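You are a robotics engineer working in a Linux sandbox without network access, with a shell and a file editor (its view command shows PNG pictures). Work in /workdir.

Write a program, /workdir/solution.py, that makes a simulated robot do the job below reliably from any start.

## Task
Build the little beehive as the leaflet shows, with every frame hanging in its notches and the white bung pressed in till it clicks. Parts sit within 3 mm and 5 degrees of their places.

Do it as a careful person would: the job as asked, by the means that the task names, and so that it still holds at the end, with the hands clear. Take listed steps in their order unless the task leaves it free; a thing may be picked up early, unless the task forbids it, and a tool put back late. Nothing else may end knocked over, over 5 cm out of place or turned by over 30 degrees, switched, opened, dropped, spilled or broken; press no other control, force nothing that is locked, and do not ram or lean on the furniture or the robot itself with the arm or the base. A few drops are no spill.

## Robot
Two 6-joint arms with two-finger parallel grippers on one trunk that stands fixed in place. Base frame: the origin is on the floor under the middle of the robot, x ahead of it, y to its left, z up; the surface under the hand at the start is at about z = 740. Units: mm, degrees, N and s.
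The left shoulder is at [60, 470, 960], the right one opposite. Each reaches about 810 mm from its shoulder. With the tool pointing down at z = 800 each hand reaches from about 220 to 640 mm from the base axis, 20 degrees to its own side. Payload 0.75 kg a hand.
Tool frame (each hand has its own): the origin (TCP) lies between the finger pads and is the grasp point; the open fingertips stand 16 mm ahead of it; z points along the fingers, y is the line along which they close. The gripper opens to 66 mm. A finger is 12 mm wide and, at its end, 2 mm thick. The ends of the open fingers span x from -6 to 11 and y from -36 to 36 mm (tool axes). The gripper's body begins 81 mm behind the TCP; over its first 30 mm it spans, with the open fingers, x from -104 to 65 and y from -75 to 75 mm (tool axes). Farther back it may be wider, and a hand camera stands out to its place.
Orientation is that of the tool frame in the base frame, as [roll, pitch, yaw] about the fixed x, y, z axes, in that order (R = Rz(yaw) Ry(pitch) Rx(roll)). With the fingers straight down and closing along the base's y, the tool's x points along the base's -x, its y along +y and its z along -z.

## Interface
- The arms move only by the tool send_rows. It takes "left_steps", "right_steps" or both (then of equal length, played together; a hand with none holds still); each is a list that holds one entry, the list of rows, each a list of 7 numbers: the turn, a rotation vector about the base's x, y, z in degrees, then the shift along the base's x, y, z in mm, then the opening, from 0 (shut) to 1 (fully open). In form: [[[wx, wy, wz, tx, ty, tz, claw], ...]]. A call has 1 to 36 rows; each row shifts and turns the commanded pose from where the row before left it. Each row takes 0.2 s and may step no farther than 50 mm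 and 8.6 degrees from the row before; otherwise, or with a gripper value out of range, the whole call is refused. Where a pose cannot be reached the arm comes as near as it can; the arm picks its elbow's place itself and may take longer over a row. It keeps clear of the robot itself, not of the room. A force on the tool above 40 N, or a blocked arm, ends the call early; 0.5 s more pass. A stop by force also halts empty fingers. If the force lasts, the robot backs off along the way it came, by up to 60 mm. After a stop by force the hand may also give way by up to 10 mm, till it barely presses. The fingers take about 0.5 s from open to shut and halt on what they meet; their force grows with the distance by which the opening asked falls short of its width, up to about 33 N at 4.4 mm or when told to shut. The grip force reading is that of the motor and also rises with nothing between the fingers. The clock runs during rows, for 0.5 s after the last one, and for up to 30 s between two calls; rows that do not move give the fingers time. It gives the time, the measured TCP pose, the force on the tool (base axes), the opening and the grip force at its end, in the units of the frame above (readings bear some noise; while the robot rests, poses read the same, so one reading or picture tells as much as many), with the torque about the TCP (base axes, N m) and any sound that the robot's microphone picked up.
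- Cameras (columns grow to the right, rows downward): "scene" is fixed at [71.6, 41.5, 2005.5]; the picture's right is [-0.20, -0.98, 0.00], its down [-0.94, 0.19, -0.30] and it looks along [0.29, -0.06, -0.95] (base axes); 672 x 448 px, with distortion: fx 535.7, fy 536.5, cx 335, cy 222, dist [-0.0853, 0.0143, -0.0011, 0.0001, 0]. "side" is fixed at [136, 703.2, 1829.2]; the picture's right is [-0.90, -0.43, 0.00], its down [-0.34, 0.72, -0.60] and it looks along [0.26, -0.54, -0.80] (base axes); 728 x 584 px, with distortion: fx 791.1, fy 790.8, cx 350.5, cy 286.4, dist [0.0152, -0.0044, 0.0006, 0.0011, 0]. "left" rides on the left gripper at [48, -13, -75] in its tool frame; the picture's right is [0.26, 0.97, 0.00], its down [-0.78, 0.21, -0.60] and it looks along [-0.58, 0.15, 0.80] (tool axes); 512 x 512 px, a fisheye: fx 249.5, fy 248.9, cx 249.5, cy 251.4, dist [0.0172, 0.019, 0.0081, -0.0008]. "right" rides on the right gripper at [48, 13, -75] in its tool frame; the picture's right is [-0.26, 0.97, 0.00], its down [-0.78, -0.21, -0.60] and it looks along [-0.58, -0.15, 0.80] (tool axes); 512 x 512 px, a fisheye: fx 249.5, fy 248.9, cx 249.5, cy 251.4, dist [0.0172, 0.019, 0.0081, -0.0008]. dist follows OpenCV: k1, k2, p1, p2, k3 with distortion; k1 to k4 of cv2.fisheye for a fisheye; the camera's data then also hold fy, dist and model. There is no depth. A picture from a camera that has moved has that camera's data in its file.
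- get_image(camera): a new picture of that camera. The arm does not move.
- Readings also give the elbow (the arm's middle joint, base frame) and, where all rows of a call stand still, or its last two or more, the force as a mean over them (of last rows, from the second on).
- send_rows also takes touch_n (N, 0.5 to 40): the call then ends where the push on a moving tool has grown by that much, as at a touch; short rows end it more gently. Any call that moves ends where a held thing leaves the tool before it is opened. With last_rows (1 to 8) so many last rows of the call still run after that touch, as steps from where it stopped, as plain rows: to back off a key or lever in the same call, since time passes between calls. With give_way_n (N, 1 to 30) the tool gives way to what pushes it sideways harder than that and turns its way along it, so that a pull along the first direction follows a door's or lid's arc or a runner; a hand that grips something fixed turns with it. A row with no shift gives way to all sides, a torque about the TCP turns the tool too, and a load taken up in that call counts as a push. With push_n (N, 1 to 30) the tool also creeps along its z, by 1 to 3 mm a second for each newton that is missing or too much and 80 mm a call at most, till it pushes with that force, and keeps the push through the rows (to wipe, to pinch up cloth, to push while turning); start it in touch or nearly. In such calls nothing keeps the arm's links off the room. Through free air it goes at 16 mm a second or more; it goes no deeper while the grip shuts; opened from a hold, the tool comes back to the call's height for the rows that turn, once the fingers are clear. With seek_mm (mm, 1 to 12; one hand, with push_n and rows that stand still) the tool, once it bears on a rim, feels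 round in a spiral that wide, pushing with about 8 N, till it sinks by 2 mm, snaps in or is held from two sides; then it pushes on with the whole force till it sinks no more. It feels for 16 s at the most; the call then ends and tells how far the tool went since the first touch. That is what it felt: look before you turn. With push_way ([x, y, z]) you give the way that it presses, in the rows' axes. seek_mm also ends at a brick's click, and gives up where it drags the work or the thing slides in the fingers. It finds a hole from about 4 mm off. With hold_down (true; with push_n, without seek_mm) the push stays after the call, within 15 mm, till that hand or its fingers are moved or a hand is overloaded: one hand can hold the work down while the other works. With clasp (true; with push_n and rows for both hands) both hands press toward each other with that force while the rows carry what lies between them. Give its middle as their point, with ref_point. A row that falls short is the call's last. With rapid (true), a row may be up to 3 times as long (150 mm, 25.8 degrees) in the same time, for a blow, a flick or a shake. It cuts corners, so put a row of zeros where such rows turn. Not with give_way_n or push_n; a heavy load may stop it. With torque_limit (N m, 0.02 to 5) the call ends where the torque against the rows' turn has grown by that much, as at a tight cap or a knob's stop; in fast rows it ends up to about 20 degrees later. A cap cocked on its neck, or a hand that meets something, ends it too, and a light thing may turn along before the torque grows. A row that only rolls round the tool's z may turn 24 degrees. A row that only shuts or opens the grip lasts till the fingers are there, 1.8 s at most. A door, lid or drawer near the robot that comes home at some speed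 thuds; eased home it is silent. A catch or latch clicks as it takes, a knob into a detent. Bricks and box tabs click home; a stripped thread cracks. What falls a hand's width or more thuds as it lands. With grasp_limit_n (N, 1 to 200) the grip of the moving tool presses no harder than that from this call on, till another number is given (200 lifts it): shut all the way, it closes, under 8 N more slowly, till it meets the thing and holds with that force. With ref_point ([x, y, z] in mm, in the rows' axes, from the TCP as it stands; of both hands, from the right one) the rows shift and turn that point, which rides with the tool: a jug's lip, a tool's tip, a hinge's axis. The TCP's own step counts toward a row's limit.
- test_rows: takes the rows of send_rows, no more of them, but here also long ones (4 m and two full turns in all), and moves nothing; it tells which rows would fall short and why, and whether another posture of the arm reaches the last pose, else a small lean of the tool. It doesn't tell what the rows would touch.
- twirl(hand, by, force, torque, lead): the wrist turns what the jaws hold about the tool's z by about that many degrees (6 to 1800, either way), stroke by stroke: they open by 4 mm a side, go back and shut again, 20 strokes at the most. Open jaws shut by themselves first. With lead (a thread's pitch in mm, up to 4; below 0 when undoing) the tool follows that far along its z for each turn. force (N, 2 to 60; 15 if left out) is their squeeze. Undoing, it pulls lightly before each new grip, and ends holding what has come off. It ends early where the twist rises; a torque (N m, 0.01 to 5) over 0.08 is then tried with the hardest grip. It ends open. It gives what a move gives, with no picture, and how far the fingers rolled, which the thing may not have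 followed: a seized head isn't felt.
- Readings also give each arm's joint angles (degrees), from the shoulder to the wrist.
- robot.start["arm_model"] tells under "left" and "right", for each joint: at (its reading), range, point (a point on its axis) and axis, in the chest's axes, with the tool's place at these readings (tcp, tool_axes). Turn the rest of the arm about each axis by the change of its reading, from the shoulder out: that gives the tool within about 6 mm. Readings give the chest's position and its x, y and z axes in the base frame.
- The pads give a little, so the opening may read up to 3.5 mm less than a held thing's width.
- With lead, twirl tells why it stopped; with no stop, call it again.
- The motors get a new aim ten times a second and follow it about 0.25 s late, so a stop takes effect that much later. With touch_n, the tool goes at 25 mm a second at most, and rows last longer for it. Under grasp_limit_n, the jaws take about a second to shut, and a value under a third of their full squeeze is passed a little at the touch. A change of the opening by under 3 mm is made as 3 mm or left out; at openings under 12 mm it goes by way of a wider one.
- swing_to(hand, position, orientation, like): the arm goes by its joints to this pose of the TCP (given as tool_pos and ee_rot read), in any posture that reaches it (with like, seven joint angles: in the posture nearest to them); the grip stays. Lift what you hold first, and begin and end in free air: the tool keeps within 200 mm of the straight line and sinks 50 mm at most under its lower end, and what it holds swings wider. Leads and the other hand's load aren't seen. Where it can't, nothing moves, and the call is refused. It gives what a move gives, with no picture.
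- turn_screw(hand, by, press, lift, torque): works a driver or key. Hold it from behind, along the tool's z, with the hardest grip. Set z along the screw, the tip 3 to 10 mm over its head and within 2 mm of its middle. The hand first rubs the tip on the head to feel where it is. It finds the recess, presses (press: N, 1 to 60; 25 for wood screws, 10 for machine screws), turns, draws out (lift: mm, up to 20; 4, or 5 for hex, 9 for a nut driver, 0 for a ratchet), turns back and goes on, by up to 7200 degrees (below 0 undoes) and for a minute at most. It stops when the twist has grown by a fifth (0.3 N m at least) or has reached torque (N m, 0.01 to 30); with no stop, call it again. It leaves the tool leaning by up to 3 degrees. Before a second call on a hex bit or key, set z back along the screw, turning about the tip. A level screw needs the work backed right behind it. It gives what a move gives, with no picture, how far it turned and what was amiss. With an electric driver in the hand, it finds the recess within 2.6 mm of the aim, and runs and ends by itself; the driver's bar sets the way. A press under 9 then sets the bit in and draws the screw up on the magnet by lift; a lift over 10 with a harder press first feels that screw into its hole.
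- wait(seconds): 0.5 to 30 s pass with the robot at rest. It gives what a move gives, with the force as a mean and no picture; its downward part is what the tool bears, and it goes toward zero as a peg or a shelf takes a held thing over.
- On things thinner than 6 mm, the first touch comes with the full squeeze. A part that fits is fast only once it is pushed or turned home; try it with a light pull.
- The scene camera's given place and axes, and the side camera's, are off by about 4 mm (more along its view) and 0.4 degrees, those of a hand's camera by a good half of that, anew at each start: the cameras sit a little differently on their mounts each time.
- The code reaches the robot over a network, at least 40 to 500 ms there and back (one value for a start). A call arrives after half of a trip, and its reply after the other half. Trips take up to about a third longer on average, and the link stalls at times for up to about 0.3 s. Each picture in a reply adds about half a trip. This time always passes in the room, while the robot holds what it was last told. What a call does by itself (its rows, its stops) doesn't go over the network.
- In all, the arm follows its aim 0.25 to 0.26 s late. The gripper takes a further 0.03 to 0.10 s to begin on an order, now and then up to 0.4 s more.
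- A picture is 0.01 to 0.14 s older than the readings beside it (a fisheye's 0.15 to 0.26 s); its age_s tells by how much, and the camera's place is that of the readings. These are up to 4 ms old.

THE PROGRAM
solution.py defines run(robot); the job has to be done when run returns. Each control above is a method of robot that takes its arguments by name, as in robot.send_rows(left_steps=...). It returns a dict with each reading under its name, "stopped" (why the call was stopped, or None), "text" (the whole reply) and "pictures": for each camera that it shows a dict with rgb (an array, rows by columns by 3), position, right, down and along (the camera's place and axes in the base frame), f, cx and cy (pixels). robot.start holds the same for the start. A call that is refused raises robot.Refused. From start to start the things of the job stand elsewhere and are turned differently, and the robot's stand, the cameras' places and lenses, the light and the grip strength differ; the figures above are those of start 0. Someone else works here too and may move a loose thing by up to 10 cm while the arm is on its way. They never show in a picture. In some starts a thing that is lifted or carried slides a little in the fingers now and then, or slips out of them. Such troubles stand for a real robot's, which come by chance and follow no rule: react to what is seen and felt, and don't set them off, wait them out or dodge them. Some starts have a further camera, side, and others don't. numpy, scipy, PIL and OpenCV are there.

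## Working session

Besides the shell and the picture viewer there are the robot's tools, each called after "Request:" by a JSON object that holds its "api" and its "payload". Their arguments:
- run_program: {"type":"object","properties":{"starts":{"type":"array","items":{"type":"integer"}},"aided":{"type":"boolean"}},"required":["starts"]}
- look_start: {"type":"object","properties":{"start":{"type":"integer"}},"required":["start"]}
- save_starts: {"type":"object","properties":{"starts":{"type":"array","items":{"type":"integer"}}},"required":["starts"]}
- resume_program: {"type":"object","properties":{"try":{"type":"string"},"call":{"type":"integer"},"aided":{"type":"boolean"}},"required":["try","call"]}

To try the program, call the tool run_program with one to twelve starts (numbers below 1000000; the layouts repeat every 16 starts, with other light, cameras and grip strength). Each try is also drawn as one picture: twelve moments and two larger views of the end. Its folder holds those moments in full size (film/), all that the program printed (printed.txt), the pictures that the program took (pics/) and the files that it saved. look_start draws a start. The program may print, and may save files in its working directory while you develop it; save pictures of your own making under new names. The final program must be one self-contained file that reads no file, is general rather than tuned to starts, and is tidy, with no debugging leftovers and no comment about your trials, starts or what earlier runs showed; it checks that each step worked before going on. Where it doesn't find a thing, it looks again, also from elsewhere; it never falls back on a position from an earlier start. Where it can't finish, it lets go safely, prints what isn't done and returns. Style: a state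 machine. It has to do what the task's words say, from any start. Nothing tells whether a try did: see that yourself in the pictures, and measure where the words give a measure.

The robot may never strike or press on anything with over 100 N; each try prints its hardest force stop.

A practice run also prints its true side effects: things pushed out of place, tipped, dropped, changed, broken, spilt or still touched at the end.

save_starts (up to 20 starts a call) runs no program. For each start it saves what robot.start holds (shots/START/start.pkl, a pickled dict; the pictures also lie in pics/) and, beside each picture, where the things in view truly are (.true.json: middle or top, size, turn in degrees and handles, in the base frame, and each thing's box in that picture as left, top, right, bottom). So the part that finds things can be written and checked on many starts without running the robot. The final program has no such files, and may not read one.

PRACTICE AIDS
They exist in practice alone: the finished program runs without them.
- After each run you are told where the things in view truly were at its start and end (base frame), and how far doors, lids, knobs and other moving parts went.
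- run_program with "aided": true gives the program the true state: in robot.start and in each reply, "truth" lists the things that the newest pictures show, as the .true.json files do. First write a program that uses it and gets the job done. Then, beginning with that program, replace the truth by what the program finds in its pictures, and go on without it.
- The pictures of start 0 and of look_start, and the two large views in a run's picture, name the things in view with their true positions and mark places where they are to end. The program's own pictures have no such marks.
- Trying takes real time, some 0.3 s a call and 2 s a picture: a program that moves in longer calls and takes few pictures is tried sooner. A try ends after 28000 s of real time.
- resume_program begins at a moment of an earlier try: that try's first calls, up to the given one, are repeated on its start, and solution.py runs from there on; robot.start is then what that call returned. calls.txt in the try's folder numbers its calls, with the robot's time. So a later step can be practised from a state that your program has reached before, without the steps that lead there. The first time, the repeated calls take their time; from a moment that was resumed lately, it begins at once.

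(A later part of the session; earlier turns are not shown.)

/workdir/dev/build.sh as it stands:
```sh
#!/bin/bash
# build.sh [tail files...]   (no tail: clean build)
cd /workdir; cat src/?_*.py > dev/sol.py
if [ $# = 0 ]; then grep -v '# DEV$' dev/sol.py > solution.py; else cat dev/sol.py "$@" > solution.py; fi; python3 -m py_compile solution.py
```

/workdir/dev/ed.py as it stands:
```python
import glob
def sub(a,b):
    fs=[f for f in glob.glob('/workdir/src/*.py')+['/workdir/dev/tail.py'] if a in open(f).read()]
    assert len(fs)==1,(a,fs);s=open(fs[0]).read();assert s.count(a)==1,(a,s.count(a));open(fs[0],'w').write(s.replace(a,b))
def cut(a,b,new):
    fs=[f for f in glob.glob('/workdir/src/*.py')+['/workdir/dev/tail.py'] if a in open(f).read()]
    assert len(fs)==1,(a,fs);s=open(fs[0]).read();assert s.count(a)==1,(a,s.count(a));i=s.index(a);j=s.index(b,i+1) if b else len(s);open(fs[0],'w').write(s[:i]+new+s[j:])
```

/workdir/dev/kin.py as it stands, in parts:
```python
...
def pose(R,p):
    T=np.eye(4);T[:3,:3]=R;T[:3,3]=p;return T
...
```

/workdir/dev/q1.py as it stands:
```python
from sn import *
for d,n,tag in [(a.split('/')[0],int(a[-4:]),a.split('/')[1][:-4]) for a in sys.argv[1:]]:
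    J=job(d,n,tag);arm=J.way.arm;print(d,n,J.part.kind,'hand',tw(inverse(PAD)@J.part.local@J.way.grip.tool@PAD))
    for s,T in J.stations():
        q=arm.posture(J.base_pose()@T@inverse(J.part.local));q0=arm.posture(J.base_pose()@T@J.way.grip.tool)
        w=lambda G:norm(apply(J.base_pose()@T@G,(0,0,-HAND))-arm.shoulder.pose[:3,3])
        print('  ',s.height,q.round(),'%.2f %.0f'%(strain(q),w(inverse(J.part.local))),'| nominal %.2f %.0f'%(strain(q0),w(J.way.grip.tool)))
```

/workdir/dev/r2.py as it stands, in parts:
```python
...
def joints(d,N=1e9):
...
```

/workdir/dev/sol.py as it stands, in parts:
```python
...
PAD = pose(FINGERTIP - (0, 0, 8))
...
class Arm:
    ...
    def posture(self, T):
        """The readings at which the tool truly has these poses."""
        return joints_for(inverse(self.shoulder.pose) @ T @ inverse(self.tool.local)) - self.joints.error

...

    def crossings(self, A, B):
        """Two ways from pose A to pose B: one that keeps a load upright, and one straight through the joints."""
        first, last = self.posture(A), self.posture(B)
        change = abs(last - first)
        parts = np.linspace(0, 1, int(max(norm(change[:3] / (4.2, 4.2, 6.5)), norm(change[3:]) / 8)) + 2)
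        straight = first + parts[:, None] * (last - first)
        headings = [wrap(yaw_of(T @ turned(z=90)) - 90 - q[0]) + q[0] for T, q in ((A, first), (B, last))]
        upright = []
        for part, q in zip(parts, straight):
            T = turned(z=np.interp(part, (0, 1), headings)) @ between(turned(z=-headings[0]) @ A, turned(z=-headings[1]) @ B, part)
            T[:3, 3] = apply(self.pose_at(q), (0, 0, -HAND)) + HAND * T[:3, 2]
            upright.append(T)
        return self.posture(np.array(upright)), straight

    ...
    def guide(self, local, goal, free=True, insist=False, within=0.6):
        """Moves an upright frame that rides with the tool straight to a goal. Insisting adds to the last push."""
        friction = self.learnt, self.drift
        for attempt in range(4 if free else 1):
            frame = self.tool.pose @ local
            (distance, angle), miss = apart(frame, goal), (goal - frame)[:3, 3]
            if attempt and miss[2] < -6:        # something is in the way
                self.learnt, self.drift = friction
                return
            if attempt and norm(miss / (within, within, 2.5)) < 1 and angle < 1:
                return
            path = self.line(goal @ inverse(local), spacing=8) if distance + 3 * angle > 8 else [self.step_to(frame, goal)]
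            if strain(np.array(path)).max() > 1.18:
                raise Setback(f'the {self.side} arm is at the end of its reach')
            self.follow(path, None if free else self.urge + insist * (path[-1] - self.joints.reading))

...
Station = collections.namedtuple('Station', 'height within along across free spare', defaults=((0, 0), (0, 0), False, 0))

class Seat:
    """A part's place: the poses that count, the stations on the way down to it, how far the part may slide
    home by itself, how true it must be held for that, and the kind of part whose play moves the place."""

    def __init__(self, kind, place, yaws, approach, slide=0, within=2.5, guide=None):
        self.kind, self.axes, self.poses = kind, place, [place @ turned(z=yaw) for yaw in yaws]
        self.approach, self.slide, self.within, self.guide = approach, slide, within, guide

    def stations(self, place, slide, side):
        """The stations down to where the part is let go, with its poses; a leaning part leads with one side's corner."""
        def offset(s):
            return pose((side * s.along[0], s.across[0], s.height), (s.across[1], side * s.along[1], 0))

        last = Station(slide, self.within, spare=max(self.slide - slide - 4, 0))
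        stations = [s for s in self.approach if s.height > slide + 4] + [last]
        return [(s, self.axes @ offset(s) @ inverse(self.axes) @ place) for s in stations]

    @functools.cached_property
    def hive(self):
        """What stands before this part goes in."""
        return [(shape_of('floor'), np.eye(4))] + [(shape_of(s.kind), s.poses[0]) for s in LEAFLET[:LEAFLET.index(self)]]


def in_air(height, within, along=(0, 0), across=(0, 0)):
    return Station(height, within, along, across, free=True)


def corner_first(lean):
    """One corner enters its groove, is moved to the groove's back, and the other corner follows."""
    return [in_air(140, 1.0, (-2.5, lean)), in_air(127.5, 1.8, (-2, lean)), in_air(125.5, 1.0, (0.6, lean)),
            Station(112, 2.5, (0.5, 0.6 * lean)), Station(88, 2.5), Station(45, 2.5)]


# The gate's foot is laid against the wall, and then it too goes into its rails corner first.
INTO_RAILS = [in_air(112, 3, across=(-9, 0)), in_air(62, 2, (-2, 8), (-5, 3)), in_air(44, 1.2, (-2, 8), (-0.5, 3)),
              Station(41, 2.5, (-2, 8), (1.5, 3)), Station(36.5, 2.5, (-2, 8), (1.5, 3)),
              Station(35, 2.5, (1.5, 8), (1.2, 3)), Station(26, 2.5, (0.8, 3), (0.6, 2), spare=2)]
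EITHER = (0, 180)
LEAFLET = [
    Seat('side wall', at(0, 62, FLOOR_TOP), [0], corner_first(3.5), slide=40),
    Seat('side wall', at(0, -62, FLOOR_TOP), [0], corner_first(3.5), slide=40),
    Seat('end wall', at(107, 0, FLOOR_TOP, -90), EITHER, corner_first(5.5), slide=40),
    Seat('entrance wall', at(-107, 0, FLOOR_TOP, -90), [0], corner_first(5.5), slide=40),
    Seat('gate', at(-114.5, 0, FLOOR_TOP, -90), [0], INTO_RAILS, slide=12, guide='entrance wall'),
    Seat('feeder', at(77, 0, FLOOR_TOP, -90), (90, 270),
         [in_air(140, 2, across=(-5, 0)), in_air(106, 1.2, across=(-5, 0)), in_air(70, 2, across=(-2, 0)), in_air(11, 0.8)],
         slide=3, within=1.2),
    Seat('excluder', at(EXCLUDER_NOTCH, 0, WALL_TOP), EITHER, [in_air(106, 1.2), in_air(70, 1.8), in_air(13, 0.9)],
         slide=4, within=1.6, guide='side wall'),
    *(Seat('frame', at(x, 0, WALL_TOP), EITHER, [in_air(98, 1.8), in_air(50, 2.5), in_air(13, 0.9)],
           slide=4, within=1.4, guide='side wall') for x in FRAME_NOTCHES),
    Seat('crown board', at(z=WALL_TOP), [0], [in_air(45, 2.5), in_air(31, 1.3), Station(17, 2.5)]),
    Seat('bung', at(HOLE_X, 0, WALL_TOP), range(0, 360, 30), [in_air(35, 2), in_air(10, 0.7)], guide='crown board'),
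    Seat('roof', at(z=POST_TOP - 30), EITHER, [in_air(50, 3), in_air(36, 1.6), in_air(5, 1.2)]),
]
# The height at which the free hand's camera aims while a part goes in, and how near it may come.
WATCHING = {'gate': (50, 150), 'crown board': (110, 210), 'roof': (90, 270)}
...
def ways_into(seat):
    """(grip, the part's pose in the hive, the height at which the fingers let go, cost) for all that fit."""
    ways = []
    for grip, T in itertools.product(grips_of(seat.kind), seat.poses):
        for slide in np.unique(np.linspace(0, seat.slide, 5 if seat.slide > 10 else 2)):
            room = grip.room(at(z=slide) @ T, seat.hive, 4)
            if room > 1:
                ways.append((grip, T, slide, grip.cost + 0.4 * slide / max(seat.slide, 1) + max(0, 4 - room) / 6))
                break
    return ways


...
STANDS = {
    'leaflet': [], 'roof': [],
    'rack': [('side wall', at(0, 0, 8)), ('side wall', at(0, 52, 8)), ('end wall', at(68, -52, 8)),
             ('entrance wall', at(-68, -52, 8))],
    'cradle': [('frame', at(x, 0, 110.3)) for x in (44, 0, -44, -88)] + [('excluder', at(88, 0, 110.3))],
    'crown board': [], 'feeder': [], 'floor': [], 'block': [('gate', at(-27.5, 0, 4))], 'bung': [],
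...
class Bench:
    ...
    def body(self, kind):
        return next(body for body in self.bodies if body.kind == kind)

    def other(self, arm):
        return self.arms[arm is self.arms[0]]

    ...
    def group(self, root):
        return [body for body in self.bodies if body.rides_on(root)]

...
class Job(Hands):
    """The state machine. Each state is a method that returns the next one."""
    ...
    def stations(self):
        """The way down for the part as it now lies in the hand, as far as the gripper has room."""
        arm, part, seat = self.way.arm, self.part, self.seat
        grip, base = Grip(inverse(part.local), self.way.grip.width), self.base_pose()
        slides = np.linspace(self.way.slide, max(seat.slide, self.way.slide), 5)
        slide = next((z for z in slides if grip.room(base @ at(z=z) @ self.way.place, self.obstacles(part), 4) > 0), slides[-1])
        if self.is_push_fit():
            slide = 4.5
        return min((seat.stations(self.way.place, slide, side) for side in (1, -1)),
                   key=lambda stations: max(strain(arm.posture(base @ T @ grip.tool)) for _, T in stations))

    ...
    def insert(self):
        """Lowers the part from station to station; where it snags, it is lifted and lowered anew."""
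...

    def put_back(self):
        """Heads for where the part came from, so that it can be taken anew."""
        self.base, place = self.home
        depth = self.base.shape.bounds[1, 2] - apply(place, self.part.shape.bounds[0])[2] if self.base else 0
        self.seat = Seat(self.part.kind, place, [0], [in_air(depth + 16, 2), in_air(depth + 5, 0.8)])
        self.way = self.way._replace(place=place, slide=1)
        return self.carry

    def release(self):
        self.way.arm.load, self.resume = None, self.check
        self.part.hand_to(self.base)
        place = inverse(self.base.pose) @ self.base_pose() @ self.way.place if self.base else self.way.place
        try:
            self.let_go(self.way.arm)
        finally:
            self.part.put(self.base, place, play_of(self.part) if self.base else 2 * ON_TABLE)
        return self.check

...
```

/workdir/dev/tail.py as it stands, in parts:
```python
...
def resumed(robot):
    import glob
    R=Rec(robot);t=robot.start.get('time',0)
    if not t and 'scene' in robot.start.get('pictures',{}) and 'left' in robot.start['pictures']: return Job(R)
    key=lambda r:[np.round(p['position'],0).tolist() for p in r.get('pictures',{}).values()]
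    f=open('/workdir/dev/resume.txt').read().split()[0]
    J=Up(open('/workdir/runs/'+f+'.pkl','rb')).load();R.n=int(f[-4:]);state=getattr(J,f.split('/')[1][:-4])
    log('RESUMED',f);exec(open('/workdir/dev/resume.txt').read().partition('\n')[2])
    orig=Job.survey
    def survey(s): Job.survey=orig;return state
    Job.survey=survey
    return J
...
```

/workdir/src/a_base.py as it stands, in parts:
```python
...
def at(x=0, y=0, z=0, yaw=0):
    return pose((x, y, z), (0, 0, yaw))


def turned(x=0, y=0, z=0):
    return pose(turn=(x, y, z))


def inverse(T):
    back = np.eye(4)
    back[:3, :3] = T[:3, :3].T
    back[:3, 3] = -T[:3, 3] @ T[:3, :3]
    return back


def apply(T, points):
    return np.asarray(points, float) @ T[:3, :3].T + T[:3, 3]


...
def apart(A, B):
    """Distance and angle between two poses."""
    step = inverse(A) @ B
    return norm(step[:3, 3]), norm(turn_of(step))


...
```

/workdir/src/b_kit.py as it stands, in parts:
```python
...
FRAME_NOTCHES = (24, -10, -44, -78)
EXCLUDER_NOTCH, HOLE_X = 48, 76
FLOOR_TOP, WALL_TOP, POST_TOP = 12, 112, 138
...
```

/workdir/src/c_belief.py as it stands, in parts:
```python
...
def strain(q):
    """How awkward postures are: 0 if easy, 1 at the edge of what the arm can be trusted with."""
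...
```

```bash
cd /workdir/dev; cat > /tmp/e1.py <<'EOF'
import sys; sys.path.insert(0,'/workdir/dev')
from ed import *
# 1. guide
sub('''    def crossings(self, A, B):''','''    def eased(self, T):
        """The tool pose, swivelled round the pads as little as the arm needs to take it up."""
        poses = np.array([T @ PAD @ turned(y=angle) @ inverse(PAD) for angle in sorted(range(-12, 13), key=abs)])
        return poses[np.maximum(strain(self.posture(poses)), 1.08).argmin()]

    def can_follow(self, path):
        """Whether postures are safe to pass; a nearly straight wrist is, so long as no joint has to whirl."""
        q = np.vstack([self.joints.reading, path])
        smooth = q[1:, 4].min() > 4 and abs(np.diff(q, axis=0)).max() < 25
        q[:, 4] = np.maximum(q[:, 4], 14)
        return smooth and strain(q[1:]).max() < max(1.18, strain(q[0]))

    def crossings(self, A, B):''')
sub('''        friction = self.learnt, self.drift
        for attempt''','''        friction = self.learnt, self.drift
        if self.load and not free:
            goal = self.eased(goal @ inverse(local)) @ local
        for attempt''')
sub('''            if strain(np.array(path)).max() > 1.18:''','''            if not self.can_follow(path):''')
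# 3./4. seats
cut('''class Seat:''','''    @functools.cached_property''','''class Seat:
    """A part's place: the poses that count, the stations on the way down to it, the least and the most height
    from which the part slides home by itself, how true it must be held there, and the kind of part whose play
    moves the place."""

    def __init__(self, kind, place, yaws, approach, slide=(0, 0), within=2.5, guide=None):
        self.kind, self.axes, self.poses = kind, place, [place @ turned(z=yaw) for yaw in yaws]
        self.approach, (self.least_slide, self.most_slide), self.within, self.guide = approach, slide, within, guide

    def stations(self, place, slide, side):
        """The stations down to where the part is let go, with its poses; a leaning part leads with one side's corner."""
        def offset(s):
            return pose((side * s.along[0], s.across[0], s.height), (s.across[1], side * s.along[1], 0))

        last = Station(slide, self.within, free=self.least_slide > 0, spare=max(self.most_slide - slide - 4, 0))
        stations = [s for s in self.approach if s.height > slide + 4] + [last]
        return [(s, self.axes @ offset(s) @ inverse(self.axes) @ place) for s in stations]

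''')
cut('''def corner_first(lean):''','''# The gate's foot''','''def corner_first(lean, foot=FLOOR_TOP):
    """One corner enters between the posts and is moved up to them, and the other corner follows."""
    rim = POST_TOP - foot
    return [in_air(rim + 14, 1.0, (-2.5, lean)), in_air(rim + 1.5, 1.8, (-2, lean)), in_air(rim - 0.5, 1.0, (0.6, lean)),
            Station(rim - 14, 2.5, (0.5, 0.6 * lean)), Station(rim - 38, 2.5), Station(rim - 81, 2.5)]


''')
cut('''LEAFLET = [''','''# The height at which the free''','''LEAFLET = [
    Seat('side wall', at(0, 62, FLOOR_TOP), [0], corner_first(3.5), slide=(0, 40)),
    Seat('side wall', at(0, -62, FLOOR_TOP), [0], corner_first(3.5), slide=(0, 40)),
    Seat('end wall', at(107, 0, FLOOR_TOP, -90), EITHER, corner_first(5.5), slide=(0, 40)),
    Seat('entrance wall', at(-107, 0, FLOOR_TOP, -90), [0], corner_first(5.5), slide=(0, 40)),
    Seat('gate', at(-114.5, 0, FLOOR_TOP, -90), [0], INTO_RAILS, slide=(0, 12), guide='entrance wall'),
    Seat('feeder', at(77.6, 0, FLOOR_TOP, -90), (90, 270), BEHIND_RIDGE, slide=(4, 4), within=0.9),
    Seat('excluder', at(EXCLUDER_NOTCH, 0, WALL_TOP), EITHER, [in_air(106, 1.2), in_air(70, 1.8), in_air(13, 0.9)],
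         slide=(0, 4), within=1.6, guide='side wall'),
    *(Seat('frame', at(x, 0, WALL_TOP), EITHER, [in_air(98, 1.8), in_air(50, 2.5), in_air(13, 0.9)],
           slide=(0, 4), within=1.4, guide='side wall') for x in FRAME_NOTCHES),
    Seat('crown board', at(z=WALL_TOP), [0], corner_first(3, foot=WALL_TOP)),
    Seat('bung', at(HOLE_X, 0, WALL_TOP), range(0, 360, 30), [in_air(35, 2), in_air(10, 0.7)], guide='crown board'),
    Seat('roof', at(z=POST_TOP - 30), EITHER, [in_air(50, 3), in_air(36, 1.6), in_air(5, 1.2)]),
]
''')
sub('''EITHER = (0, 180)
''','''# The feeder enters well clear of the posts, and comes down between them and the floor's ridge.
BEHIND_RIDGE = [in_air(140, 2, across=(-5.5, 0)), in_air(106, 1.2, across=(-5.5, 0)), in_air(70, 2, across=(-2.5, 0)),
                in_air(11, 1.1)]
EITHER = (0, 180)
''')
sub('''np.unique(np.linspace(0, seat.slide, 5 if seat.slide > 10 else 2))''','''np.unique(np.linspace(seat.least_slide, seat.most_slide, 5 if seat.most_slide > 10 else 2))''')
sub('''slide / max(seat.slide, 1)''','''slide / max(seat.most_slide, 1)''')
sub('''max(seat.slide, self.way.slide)''','''max(seat.most_slide, self.way.slide)''')
# 2. put_back
cut('''    def put_back(self):''','''    def release(self):''','''    def put_back(self):
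        """Heads for where the part came from, or for a like place that is free, so that it can be taken anew.
        Where the hand reaches none, the part is tried again as it is held."""
        arm, part, (base, home) = self.way.arm, self.part, self.home
        slots = [T for kind, T in STANDS[base.kind] if kind == part.kind
                 and all(apart(other.local, T)[0] > 20 for other in self.group(base))] if base else []
        for lean, slot in itertools.product((0, -6, 6) if base is self.body('rack') else (0,), [home, *slots]):
            place = slot @ turned(x=lean)
            if strain(arm.posture((base.pose @ place if base else place) @ inverse(part.local))) < 1.1:
                depth = base.shape.bounds[1, 2] - apply(slot, part.shape.bounds[0])[2] if base else 0
                self.seat = Seat(part.kind, place, [0], [in_air(depth + 16, 2), in_air(depth + 5, 0.8)])
                self.base, self.way = base, self.way._replace(place=place, slide=1)
                return self.carry
        self.carries = 1
        return self.carry

''')
EOF
python3 /tmp/e1.py; grep -n '\.slide\b' ../src/*.py | grep -v 'way.slide'; ./build.sh dev/tail.py; export OMP_NUM_THREADS=1 OPENBLAS_NUM_THREADS=1; python3 q1.py 028_start187/insert0670 028_start180/insert0351; time V=1 python3 sim.py 7 4
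```

```text
../src/k_job.py:126:        self.slide(self.hive, grips_of('floor'), np.array([hive_at(stand) for stand in route]))
../src/k_job.py:138:        self.slide(part, hooks_of(part.kind), path[:max(np.r_[room < min(room[0], 8), True].argmax(), 3)])
028_start187 670 crown board hand [ 1.9 -0.0  4.9  0.3 -1.8  0.0]
   40 [ 39.0  42.0  54.0   9.0  63.0 -14.0] 0.20 565 | nominal 0.08 557
   27.5 [ 39.0  43.0  55.0  10.0  61.0 -15.0] 0.14 561 | nominal 0.03 554
   25.5 [ 39.0  42.0  57.0  10.0  60.0 -15.0] 0.10 559 | nominal 0.00 551
   12 [ 39.0  44.0  56.0   9.0  61.0 -15.0] 0.12 560 | nominal 0.01 552
   0.0 [ 40.0  46.0  54.0   9.0  62.0 -14.0] 0.20 565 | nominal 0.08 557
028_start180 351 feeder hand [-0.1  0.1 -1.7 -0.0  0.3  0.2]
   140 [ 62.0  26.0  71.0 -23.0  85.0 100.0] 0.00 526 | nominal 0.00 527
   106 [ 62.0  28.0  75.0 -23.0  79.0 102.0] 0.00 514 | nominal 0.00 514
   70 [ 62.0  29.0  80.0 -24.0  73.0 104.0] 0.00 500 | nominal 0.00 501
   11 [ 62.0  33.0  85.0 -25.0  65.0 108.0] 0.00 485 | nominal 0.00 486
   0.0 [ 62.0  34.0  85.0 -25.0  64.0 108.0] 0.00 484 | nominal 0.00 484
7: 14 done t1052 cpu61 (-50,0,105) sidL60v40 sidL50/13v30 (30,40,-112) endL40v30 (-10,0,172) (-50,80,68) entL50v30 (10,-60,-45) gatL40 feeR30v4 (-120,70,45) excL60 fraL40v4 fraL40 fraL30 fraL30 croR20 bunL50 DRAW_NEAR rooR20
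     HITS {'press:bung:hand-bung': -7}
4: 14 done t828 cpu45 (-40,70,0) sidL40v30 (-10,-30,-22) sidL20 endL40v30 entL20 gatL20 feeR20v4 excL30 fraL20 fraL20 fraL20 fraL10 croR20 bunL40 rooR10
     HITS {'press:bung:hand-bung': -7}
real	1m1.857s
user	1m45.987s
sys	0m0.231s
```

```bash
cd /workdir/dev; cat > rs <<'EOF'
#!/bin/bash
# rs run/tagNNNN [parts]
cat > /workdir/dev/resume.txt <<E
$1
def choose(s,_c=Job.choose,_n=len(J.fitted)+${2:-1}): return _c(s) if len(s.fitted)<_n else None
Job.choose=choose
E
EOF
chmod +x rs; ./rs 028_start183/insert0156; cat resume.txt; sed -n '154,158p' ../runs/028_start183/calls.txt | cut -c1-100; ls ../runs/028_start180 ../runs/028_start206 | grep -E 'choose0(32|41)'
```

```text
028_start183/insert0156
def choose(s,_c=Job.choose,_n=len(J.fitted)+1): return _c(s) if len(s.fitted)<_n else None
Job.choose=choose
154 301.6 s send_rows
155 301.8 s get_image
156 302.2 s get_image
157 304.7 s send_rows
158 306.7 s send_rows
choose0328.pkl
choose0412.pkl
```

Request:
{"api": "resume_program", "payload": {"try": "028_start183", "call": 156, "aided": true}}

```text
start 183: the program ran to its end; ended at 347 s after 40 calls; force stops 0; side effects: none; picture: runs/029_start183/film.png
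truly, at the start (base frame, mm): hive floor middle [595.0, -111.0, 809.0], turned -165.0 degrees; notched side wall middle [643.0, 214.0, 798.0], turned -89.0 degrees; notched side wall middle [695.0, 215.0, 798.0], turned -89.0 degrees; end wall middle [592.0, 145.0, 798.0], turned -89.0 degrees; entrance wall middle [586.0, 281.0, 798.0], turned -89.0 degrees; wax frame middle [414.0, 383.0, 808.0], turned -75.0 degrees; wax frame middle [425.0, 341.0, 808.0], turned -75.0 degrees; wax frame middle [437.0, 298.0, 808.0], turned -75.0 degrees; wax frame middle [448.0, 256.0, 808.0], turned -75.0 degrees; queen excluder middle [460.0, 213.0, 802.0], turned -75.0 degrees; candy feeder middle [390.0, -108.0, 782.0], turned -5.0 degrees; entrance gate middle [460.0, 116.0, 770.0], turned -80.0 degrees; crown board middle [433.0, -351.0, 751.0], turned -88.0 degrees; hive roof middle [650.0, -475.0, 768.0], turned 99.0 degrees; feed hole bung middle [584.0, 36.0, 750.0], turned 173.0 degrees; frame cradle middle [437.0, 298.0, 791.0], turned -75.0 degrees
truly, at the end (base frame, mm): hive floor middle [535.0, -110.0, 809.0], turned -58.0 degrees; notched side wall middle [597.0, -94.0, 802.0], turned -58.0 degrees; notched side wall middle [492.0, -160.0, 802.0], turned -57.0 degrees; end wall middle [589.0, 146.0, 798.0], turned -88.0 degrees; entrance wall middle [579.0, 281.0, 798.0], turned -88.0 degrees; wax frame middle [414.0, 383.0, 808.0], turned -75.0 degrees; wax frame middle [425.0, 341.0, 808.0], turned -75.0 degrees; wax frame middle [437.0, 298.0, 808.0], turned -75.0 degrees; wax frame middle [448.0, 256.0, 808.0], turned -75.0 degrees; queen excluder middle [460.0, 213.0, 802.0], turned -75.0 degrees; candy feeder middle [389.0, -108.0, 782.0], turned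 -5.0 degrees; entrance gate middle [459.0, 118.0, 769.0], turned -79.0 degrees; crown board middle [433.0, -351.0, 751.0], turned -88.0 degrees; hive roof middle [650.0, -475.0, 768.0], turned 99.0 degrees; feed hole bung middle [584.0, 36.0, 750.0], turned 173.0 degrees; small parts block middle [474.0, 93.0, 753.0], turned -79.0 degrees
Not fitted: end wall, entrance wall, gate, feeder, excluder, frame, frame, frame, frame, crown board, bung, roof
```

```bash
cd /workdir/dev; ./gl; ./rs 028_start183/put_back0180
```

```text
156 t0 == survey side wall 
156 t0 == insert side wall 
160 t307 z140 miss [ 0.0 0.0 -0.6 0.1 0.1 -0.2] Fz -0.3 T-B [ 1.2 0.2 -0.3] tilt 4
163 t310 z127 miss [-0.6 -0.2 -0.5 0.1 0.6 0.2] Fz 1.1 T-B [0.9 0.4 0.1] tilt 4
166 t313 z125 miss [-0.2 0.1 -0.9 0.1 -0.4 0.1] Fz -1.6 T-B [ 0.2 0.3 -0.5] tilt 3
169 t316 z112 miss [-0.2 -0.2 1.8 -0.2 -0.1 -0.2] Fz 0.3 T-B [-0.3 0.2 0.2] tilt 2
172 t319 z112 miss [-0.6 0.1 -2.5 -0.1 -0.3 -0.2] Fz -0.8 T-B [-0.4 0.5 -0.5] tilt 2
175 t322 z88 miss [ 0.4 -0.7 -1.4 0.2 -0.3 -0.1] Fz 1.7 T-B [-0.2 -0.1 -0.6] tilt 0
178 t326 z45 miss [-1.6 0.6 -0.5 0.3 1.4 0.4] Fz 0.9 T-B [-0.1 -0.0 -0.5] tilt 1
181 t329 z45 miss [-1.0 -0.3 -1.7 0.2 1.5 -0.1] Fz 1.3 T-B [ 0.1 0.3 -0.3] tilt 2
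184 t332 z35 miss [-1.4 0.5 2.7 0.4 1.5 -0.1] Fz 1.8 T-B [ 0.5 -0.3 -0.7] tilt 2
187 t335 z35 miss [-1.4 -0.3 0.1 -0.3 1.6 0.1] Fz 1.5 T-B [-0.1 -1.0 -1.1] tilt 2
190 t338 z35 miss [-1.2 -0.7 -0.0 0.0 1.6 -0.2] Fz 1.8 T-B [ 0.8 0.1 -0.9] tilt 2
190 t338 == release side wall 
193 t344 == check side wall 
196 t346 CHECK side wall [-0.2 0.1 0.2 0.2 -0.2 -0.1] T-B [-0.0 -0.8 -0.2] tilt 0
196 t346 == choose side wall 
```

Request:
{"api": "resume_program", "payload": {"try": "028_start183", "call": 180, "aided": true}}

```text
start 183: the program ran to its end; ended at 483 s after 92 calls; force stops 0; side effects: none; picture: runs/030_start183/film.png
truly, at the start (base frame, mm): hive floor middle [595.0, -111.0, 809.0], turned -165.0 degrees; notched side wall middle [643.0, 214.0, 798.0], turned -89.0 degrees; notched side wall middle [695.0, 215.0, 798.0], turned -89.0 degrees; end wall middle [592.0, 145.0, 798.0], turned -89.0 degrees; entrance wall middle [586.0, 281.0, 798.0], turned -89.0 degrees; wax frame middle [414.0, 383.0, 808.0], turned -75.0 degrees; wax frame middle [425.0, 341.0, 808.0], turned -75.0 degrees; wax frame middle [437.0, 298.0, 808.0], turned -75.0 degrees; wax frame middle [448.0, 256.0, 808.0], turned -75.0 degrees; queen excluder middle [460.0, 213.0, 802.0], turned -75.0 degrees; candy feeder middle [390.0, -108.0, 782.0], turned -5.0 degrees; entrance gate middle [460.0, 116.0, 770.0], turned -80.0 degrees; crown board middle [433.0, -351.0, 751.0], turned -88.0 degrees; hive roof middle [650.0, -475.0, 768.0], turned 99.0 degrees; feed hole bung middle [584.0, 36.0, 750.0], turned 173.0 degrees; frame cradle middle [437.0, 298.0, 791.0], turned -75.0 degrees
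truly, at the end (base frame, mm): hive floor middle [535.0, -111.0, 809.0], turned -58.0 degrees; notched side wall middle [598.0, -95.0, 802.0], turned -58.0 degrees; notched side wall middle [493.0, -160.0, 802.0], turned -57.0 degrees; end wall middle [588.0, 146.0, 798.0], turned -88.0 degrees; entrance wall middle [579.0, 282.0, 798.0], turned -88.0 degrees; wax frame middle [414.0, 383.0, 808.0], turned -75.0 degrees; wax frame middle [425.0, 341.0, 808.0], turned -75.0 degrees; wax frame middle [437.0, 298.0, 808.0], turned -75.0 degrees; wax frame middle [448.0, 256.0, 808.0], turned -75.0 degrees; queen excluder middle [460.0, 213.0, 802.0], turned -75.0 degrees; candy feeder middle [389.0, -108.0, 782.0], turned -5.0 degrees; entrance gate middle [459.0, 117.0, 769.0], turned -79.0 degrees; crown board middle [433.0, -351.0, 751.0], turned -88.0 degrees; hive roof middle [650.0, -475.0, 768.0], turned 99.0 degrees; feed hole bung middle [584.0, 36.0, 750.0], turned 173.0 degrees; small parts block middle [475.0, 92.0, 753.0], turned -79.0 degrees
Not fitted: end wall, entrance wall, gate, feeder, excluder, frame, frame, frame, frame, crown board, bung, roof
```

```bash
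cd /workdir/dev; ./gl 50; ./rs 028_start180/choose0328
```

```text
180 t0 == survey side wall 
180 t0 == carry side wall 
185 t348 == insert side wall 
189 t353 z28 miss [ 0.0 -0.1 0.1 -0.2 -0.6 0.1] Fz -1.3 T-B [ 1.1 -0.3 -0.6] tilt 1
195 t362 z17 miss [ 0.8 1.4 1.8 0.3 -0.1 -0.0] Fz 0.0 T-B [ 1.2 -0.2 -0.2] tilt 0
201 t371 z17 miss [-0.5 -0.6 -0.1 -0.2 0.2 0.1] Fz 1.1 T-B [ 1.7 0.3 -0.3] tilt 0
205 t376 z17 miss [-0.2 0.2 -0.9 0.1 0.2 0.1] Fz -0.6 T-B [ 1.5 0.2 -0.5] tilt 0
208 t379 z1 miss [ 0.4 1.2 2.2 0.3 -0.1 -0.0] Fz -1.7 T-B [ 2.3 -0.1 -0.0] tilt 0
211 t382 z1 miss [-1.5 -0.6 -0.7 -0.3 0.5 0.1] Fz 1.5 T-B [ 3.0 0.1 -0.0] tilt 0
211 t382 == release side wall 
214 t388 == check side wall 
217 t389 CHECK side wall [-0.1 0.0 -0.4 0.5 -0.4 -0.3] T-B [ 1.9 -0.3 0.6] tilt 0
217 t389 == choose side wall 
218 t389 == take side wall left grip [-39.8 0.0 89.2] tilt 50 lean 0 slide 30.0 cost 1.2
228 t423 == carry side wall 
233 t434 == insert side wall 
239 t444 z140 miss [-0.4 -1.0 -0.5 -0.2 -0.1 -0.1] Fz -4.6 T-B [ 0.9 -0.2 -0.4] tilt 4
245 t452 z140 miss [ 0.5 0.6 1.6 0.2 -0.2 0.0] Fz -0.1 T-B [-0.1 -0.1 0.4] tilt 4
248 t455 z127 miss [ 0.8 -0.4 0.5 -0.0 -0.2 -0.1] Fz 0.8 T-B [ 0.3 -0.6 0.0] tilt 4
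251 t458 z125 miss [ 0.0 -0.1 -1.4 -0.1 0.6 -0.0] Fz -2.1 T-B [-0.1 -0.2 -0.1] tilt 3
254 t461 z112 miss [ 0.8 -0.5 6.4 -0.0 -0.3 0.0] Fz 2.1 T-B [ 0.5 -0.8 -0.4] tilt 3
257 t464 z112 miss [ 0.2 0.7 -4.5 0.0 -0.8 0.3] Fz 1.8 T-B [-0.5 -0.9 -0.4] tilt 3
260 t468 z88 miss [-0.7 0.8 -5.3 0.2 -0.4 0.2] Fz -1.0 T-B [-0.7 -0.5 -0.7] tilt 0
263 t471 z45 miss [-0.9 0.9 -5.0 0.3 -0.0 0.3] Fz 2.4 T-B [ 0.2 -0.2 0.0] tilt 0
266 t474 z30 miss [-0.6 0.6 -4.0 0.2 0.2 0.1] Fz 2.4 T-B [ 0.6 -0.5 -0.0] tilt 0
266 t474 == release side wall 
269 t480 == check side wall 
272 t482 CHECK side wall [ 0.0 0.3 0.2 0.2 -0.4 -0.0] T-B [-0.4 0.3 -0.2] tilt 0
272 t482 == choose side wall 
```

Request:
{"api": "resume_program", "payload": {"try": "028_start180", "call": 328, "aided": true}}

```text
start 180: the program ran to its end; ended at 652 s after 50 calls; force stops 0; side effects: none; picture: runs/031_start180/film.png
truly, at the start (base frame, mm): hive floor middle [453.0, -60.0, 809.0], turned -96.0 degrees; notched side wall middle [544.0, 282.0, 798.0], turned -90.0 degrees; notched side wall middle [596.0, 282.0, 798.0], turned -90.0 degrees; end wall middle [492.0, 214.0, 798.0], turned -90.0 degrees; entrance wall middle [488.0, 350.0, 798.0], turned -90.0 degrees; wax frame middle [357.0, 411.0, 808.0], turned -81.0 degrees; wax frame middle [363.0, 368.0, 808.0], turned -81.0 degrees; wax frame middle [370.0, 325.0, 808.0], turned -81.0 degrees; wax frame middle [377.0, 281.0, 808.0], turned -81.0 degrees; queen excluder middle [384.0, 238.0, 802.0], turned -81.0 degrees; candy feeder middle [615.0, -144.0, 782.0], turned -19.0 degrees; entrance gate middle [291.0, 70.0, 770.0], turned -103.0 degrees; crown board middle [333.0, -414.0, 751.0], turned -99.0 degrees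; hive roof middle [549.0, -406.0, 768.0], turned -95.0 degrees; feed hole bung middle [626.0, 51.0, 750.0], turned 5.0 degrees; frame cradle middle [370.0, 325.0, 791.0], turned -81.0 degrees
truly, at the end (base frame, mm): hive floor middle [403.0, -25.0, 809.0], turned -119.0 degrees; notched side wall middle [448.0, -73.0, 802.0], turned -119.0 degrees; notched side wall middle [340.0, -12.0, 802.0], turned -119.0 degrees; end wall middle [341.0, -135.0, 802.0], turned -29.0 degrees; entrance wall middle [447.0, 54.0, 802.0], turned 151.0 degrees; wax frame middle [357.0, 411.0, 808.0], turned -81.0 degrees; wax frame middle [363.0, 368.0, 808.0], turned -81.0 degrees; wax frame middle [370.0, 325.0, 808.0], turned -81.0 degrees; wax frame middle [377.0, 281.0, 808.0], turned -81.0 degrees; queen excluder middle [384.0, 238.0, 802.0], turned -81.0 degrees; candy feeder middle [356.0, -111.0, 794.0], turned -119.0 degrees; entrance gate middle [453.0, 65.0, 778.0], turned 151.0 degrees; crown board middle [333.0, -414.0, 751.0], turned -99.0 degrees; hive roof middle [549.0, -406.0, 768.0], turned -95.0 degrees; feed hole bung middle [626.0, 51.0, 750.0], turned 5.0 degrees; small parts block middle [295.0, 41.0, 753.0], turned -103.0 degrees
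Not fitted: excluder, frame, frame, frame, frame, crown board, bung, roof
```

```bash
cd /workdir/dev; ./gl 50; ./rs 028_start206/choose0412
```

```text
328 t0 == survey gate 
328 t0 == choose gate 
329 t0 == take feeder right grip [-15.5 -22.2 87.0] tilt 20 lean 0 slide 4.0 cost 0.6
345 t602 == carry feeder 
350 t615 == insert feeder 
354 t620 z140 miss [ 0.2 -0.1 -1.3 0.0 -0.1 0.0] Fz -2.8 T-B [-0.1 0.9 -0.7] tilt 1
360 t628 z106 miss [ 0.6 0.2 -0.4 0.3 -0.2 0.0] Fz -3.3 T-B [-0.4 0.8 -0.6] tilt 1
363 t631 z70 miss [-0.2 0.1 1.0 0.1 0.1 0.1] Fz 1.3 T-B [-0.6 0.8 -0.0] tilt 1
368 t639 z11 miss [ 0.1 -0.1 -0.5 -0.0 -0.1 -0.1] Fz 0.9 T-B [-0.5 0.1 -0.5] tilt 1
372 t644 z4 miss [ 0.1 0.3 0.0 0.0 0.6 -0.0] Fz 0.2 T-B [-0.1 0.4 -0.0] tilt 1
372 t644 == release feeder 
375 t650 == check feeder 
378 t651 CHECK feeder [ 0.1 0.5 0.4 -0.1 0.0 0.2] T-B [ 0.3 0.1 -0.4] tilt 0
378 t651 == choose feeder 
```

Request:
{"api": "resume_program", "payload": {"try": "028_start206", "call": 412, "aided": true}}

```text
start 206: the program ran to its end; ended at 916 s after 61 calls; force stops 0; side effects: none; picture: runs/032_start206/film.png
truly, at the start (base frame, mm): hive floor middle [567.0, -21.0, 809.0], turned 88.0 degrees; notched side wall middle [585.0, 338.0, 798.0], turned -87.0 degrees; notched side wall middle [637.0, 340.0, 798.0], turned -87.0 degrees; end wall middle [536.0, 267.0, 798.0], turned -87.0 degrees; entrance wall middle [525.0, 403.0, 798.0], turned -87.0 degrees; wax frame middle [408.0, 393.0, 808.0], turned -101.0 degrees; wax frame middle [399.0, 349.0, 808.0], turned -101.0 degrees; wax frame middle [391.0, 306.0, 808.0], turned -101.0 degrees; wax frame middle [383.0, 263.0, 808.0], turned -101.0 degrees; queen excluder middle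 [375.0, 220.0, 802.0], turned -101.0 degrees; candy feeder middle [314.0, -96.0, 782.0], turned -174.0 degrees; entrance gate middle [403.0, 105.0, 770.0], turned -120.0 degrees; crown board middle [357.0, -321.0, 751.0], turned -89.0 degrees; hive roof middle [573.0, -337.0, 768.0], turned -101.0 degrees; feed hole bung middle [435.0, -148.0, 750.0], turned 139.0 degrees; frame cradle middle [391.0, 306.0, 791.0], turned -101.0 degrees
truly, at the end (base frame, mm): hive floor middle [520.0, 55.0, 809.0], turned -102.0 degrees; notched side wall middle [576.0, 21.0, 802.0], turned -103.0 degrees; notched side wall middle [455.0, 48.0, 802.0], turned -102.0 degrees; end wall middle [492.0, -69.0, 802.0], turned -12.0 degrees; entrance wall middle [540.0, 144.0, 802.0], turned 167.0 degrees; wax frame middle [408.0, 393.0, 808.0], turned -101.0 degrees; wax frame middle [399.0, 349.0, 808.0], turned -101.0 degrees; wax frame middle [391.0, 306.0, 808.0], turned -101.0 degrees; wax frame middle [383.0, 263.0, 808.0], turned -101.0 degrees; queen excluder middle [375.0, 220.0, 802.0], turned -101.0 degrees; candy feeder middle [499.0, -40.0, 794.0], turned -102.0 degrees; entrance gate middle [542.0, 157.0, 778.0], turned 167.0 degrees; crown board middle [357.0, -321.0, 751.0], turned -89.0 degrees; hive roof middle [573.0, -337.0, 768.0], turned -101.0 degrees; feed hole bung middle [474.0, -595.0, 750.0], turned 155.0 degrees; small parts block middle [400.0, 76.0, 753.0], turned -120.0 degrees
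Not fitted: excluder, frame, frame, frame, frame, crown board, bung, roof
```

```bash
cd /workdir/dev; ./gl 50; ./rs 028_start187/insert0670
```

```text
412 t0 == survey gate 
412 t0 == choose gate 
413 t0 == take feeder right grip [-0.1 0.0 89.4] tilt 30 lean 0 slide 4.0 cost 0.6
425 t841 == carry feeder 
430 t852 == insert feeder 
433 t855 z140 miss [-0.9 0.5 -0.0 -0.2 0.3 -0.1] Fz -2.5 T-B [-0.4 -0.7 -1.0] tilt 0
437 t861 z106 miss [-1.0 -0.5 -1.7 -0.2 0.2 -0.2] Fz -2.9 T-B [-0.0 -0.8 -0.3] tilt 0
443 t870 z106 miss [ 0.9 -0.7 -0.7 -0.0 -0.4 0.1] Fz -3.7 T-B [ 0.4 0.0 -0.3] tilt 1
446 t873 z106 miss [-0.2 0.0 -0.2 0.2 -0.2 0.1] Fz -1.9 T-B [ 0.2 0.2 -0.8] tilt 1
449 t877 z70 miss [ 0.1 0.1 1.0 0.0 -0.1 0.0] Fz 0.2 T-B [-0.0 -0.3 0.0] tilt 0
455 t888 z11 miss [-0.2 0.5 1.0 -0.0 0.4 -0.3] Fz 1.4 T-B [-0.6 -0.4 -1.0] tilt 0
461 t897 z4 miss [ 0.8 0.0 -0.1 -0.3 -0.1 -0.1] Fz -0.6 T-B [-1.3 -0.1 -0.9] tilt 0
467 t907 z4 miss [ 0.2 -0.5 -0.4 -0.1 -0.2 0.0] Fz -1.5 T-B [-1.3 -0.5 -1.6] tilt 0
467 t907 == release feeder 
470 t913 == check feeder 
473 t915 CHECK feeder [ 0.3 -0.6 1.6 -0.1 0.3 0.1] T-B [-0.8 -0.2 -1.6] tilt 0
473 t915 == choose feeder 
```

Request:
{"api": "resume_program", "payload": {"try": "028_start187", "call": 670, "aided": true}}

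```text
start 187: the program ran to its end; ended at 1228 s after 33 calls; force stops 0; side effects: none; picture: runs/033_start187/film.png
truly, at the start (base frame, mm): hive floor middle [539.0, -76.0, 809.0], turned -88.0 degrees; notched side wall middle [559.0, 253.0, 798.0], turned -84.0 degrees; notched side wall middle [611.0, 259.0, 798.0], turned -84.0 degrees; end wall middle [515.0, 180.0, 798.0], turned -84.0 degrees; entrance wall middle [496.0, 315.0, 798.0], turned -84.0 degrees; wax frame middle [373.0, 365.0, 808.0], turned -92.0 degrees; wax frame middle [372.0, 321.0, 808.0], turned -92.0 degrees; wax frame middle [370.0, 277.0, 808.0], turned -92.0 degrees; wax frame middle [369.0, 233.0, 808.0], turned -92.0 degrees; queen excluder middle [368.0, 189.0, 802.0], turned -92.0 degrees; candy feeder middle [355.0, -133.0, 782.0], turned 13.0 degrees; entrance gate middle [378.0, 35.0, 770.0], turned -92.0 degrees; crown board middle [369.0, -429.0, 751.0], turned -82.0 degrees; hive roof middle [569.0, -453.0, 768.0], turned 81.0 degrees; feed hole bung middle [344.0, -275.0, 750.0], turned 102.0 degrees; small parts block middle [388.0, 8.0, 753.0], turned -92.0 degrees
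truly, at the end (base frame, mm): hive floor middle [524.0, -47.0, 809.0], turned -125.0 degrees; notched side wall middle [563.0, -101.0, 802.0], turned -125.0 degrees; notched side wall middle [461.0, -29.0, 802.0], turned -125.0 degrees; end wall middle [451.0, -152.0, 802.0], turned 145.0 degrees; entrance wall middle [576.0, 27.0, 802.0], turned 145.0 degrees; wax frame middle [556.0, -1.0, 809.0], turned -125.0 degrees; wax frame middle [538.0, -29.0, 809.0], turned -125.0 degrees; wax frame middle [517.0, -55.0, 809.0], turned -125.0 degrees; wax frame middle [497.0, -84.0, 809.0], turned -125.0 degrees; queen excluder middle [483.0, -103.0, 803.0], turned -125.0 degrees; candy feeder middle [469.0, -126.0, 794.0], turned 55.0 degrees; entrance gate middle [584.0, 38.0, 778.0], turned 145.0 degrees; crown board middle [512.0, -63.0, 863.0], turned -125.0 degrees; hive roof middle [569.0, -453.0, 768.0], turned 81.0 degrees; feed hole bung middle [344.0, -275.0, 750.0], turned 102.0 degrees; small parts block middle [388.0, 8.0, 753.0], turned -92.0 degrees
Not fitted: bung, roof
```

```bash
cd /workdir/dev; ./gl 50
```

```text
670 t0 == survey crown board 
670 t0 == insert crown board 
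676 t1197 z40 miss [ 0.3 0.1 0.5 0.1 -0.0 0.2] Fz -2.8 T-B [ 0.2 -0.5 -0.4] tilt 3
680 t1202 z27 miss [-0.6 0.0 -1.2 -0.1 0.3 -0.2] Fz -2.2 T-B [-0.7 -0.2 -0.3] tilt 3
684 t1207 z25 miss [ 0.4 -0.1 0.6 -0.2 -0.7 0.1] Fz -3.5 T-B [-0.1 -0.9 -0.1] tilt 2
687 t1209 z25 miss [-0.2 0.3 1.6 -0.1 -0.6 0.1] Fz -2.6 T-B [-0.1 -0.4 -0.1] tilt 2
691 t1214 z25 miss [-0.2 0.5 -1.2 -0.2 -0.4 0.2] Fz 1.1 T-B [-0.1 -0.6 -0.3] tilt 3
694 t1217 z12 miss [ 0.6 0.2 -0.8 0.2 -0.2 0.2] Fz -1.1 T-B [-0.5 -0.3 -0.2] tilt 2
697 t1220 z-0 miss [ 0.5 -0.6 0.7 0.0 -0.2 -0.0] Fz -4.1 T-B [-0.4 -0.1 -0.7] tilt 0
697 t1220 == release crown board 
700 t1226 == check crown board 
703 t1228 CHECK crown board [ 0.0 -0.3 0.4 0.1 -0.1 -0.0] T-B [-0.0 -0.4 -0.4] tilt 0
703 t1228 == choose crown board 
```

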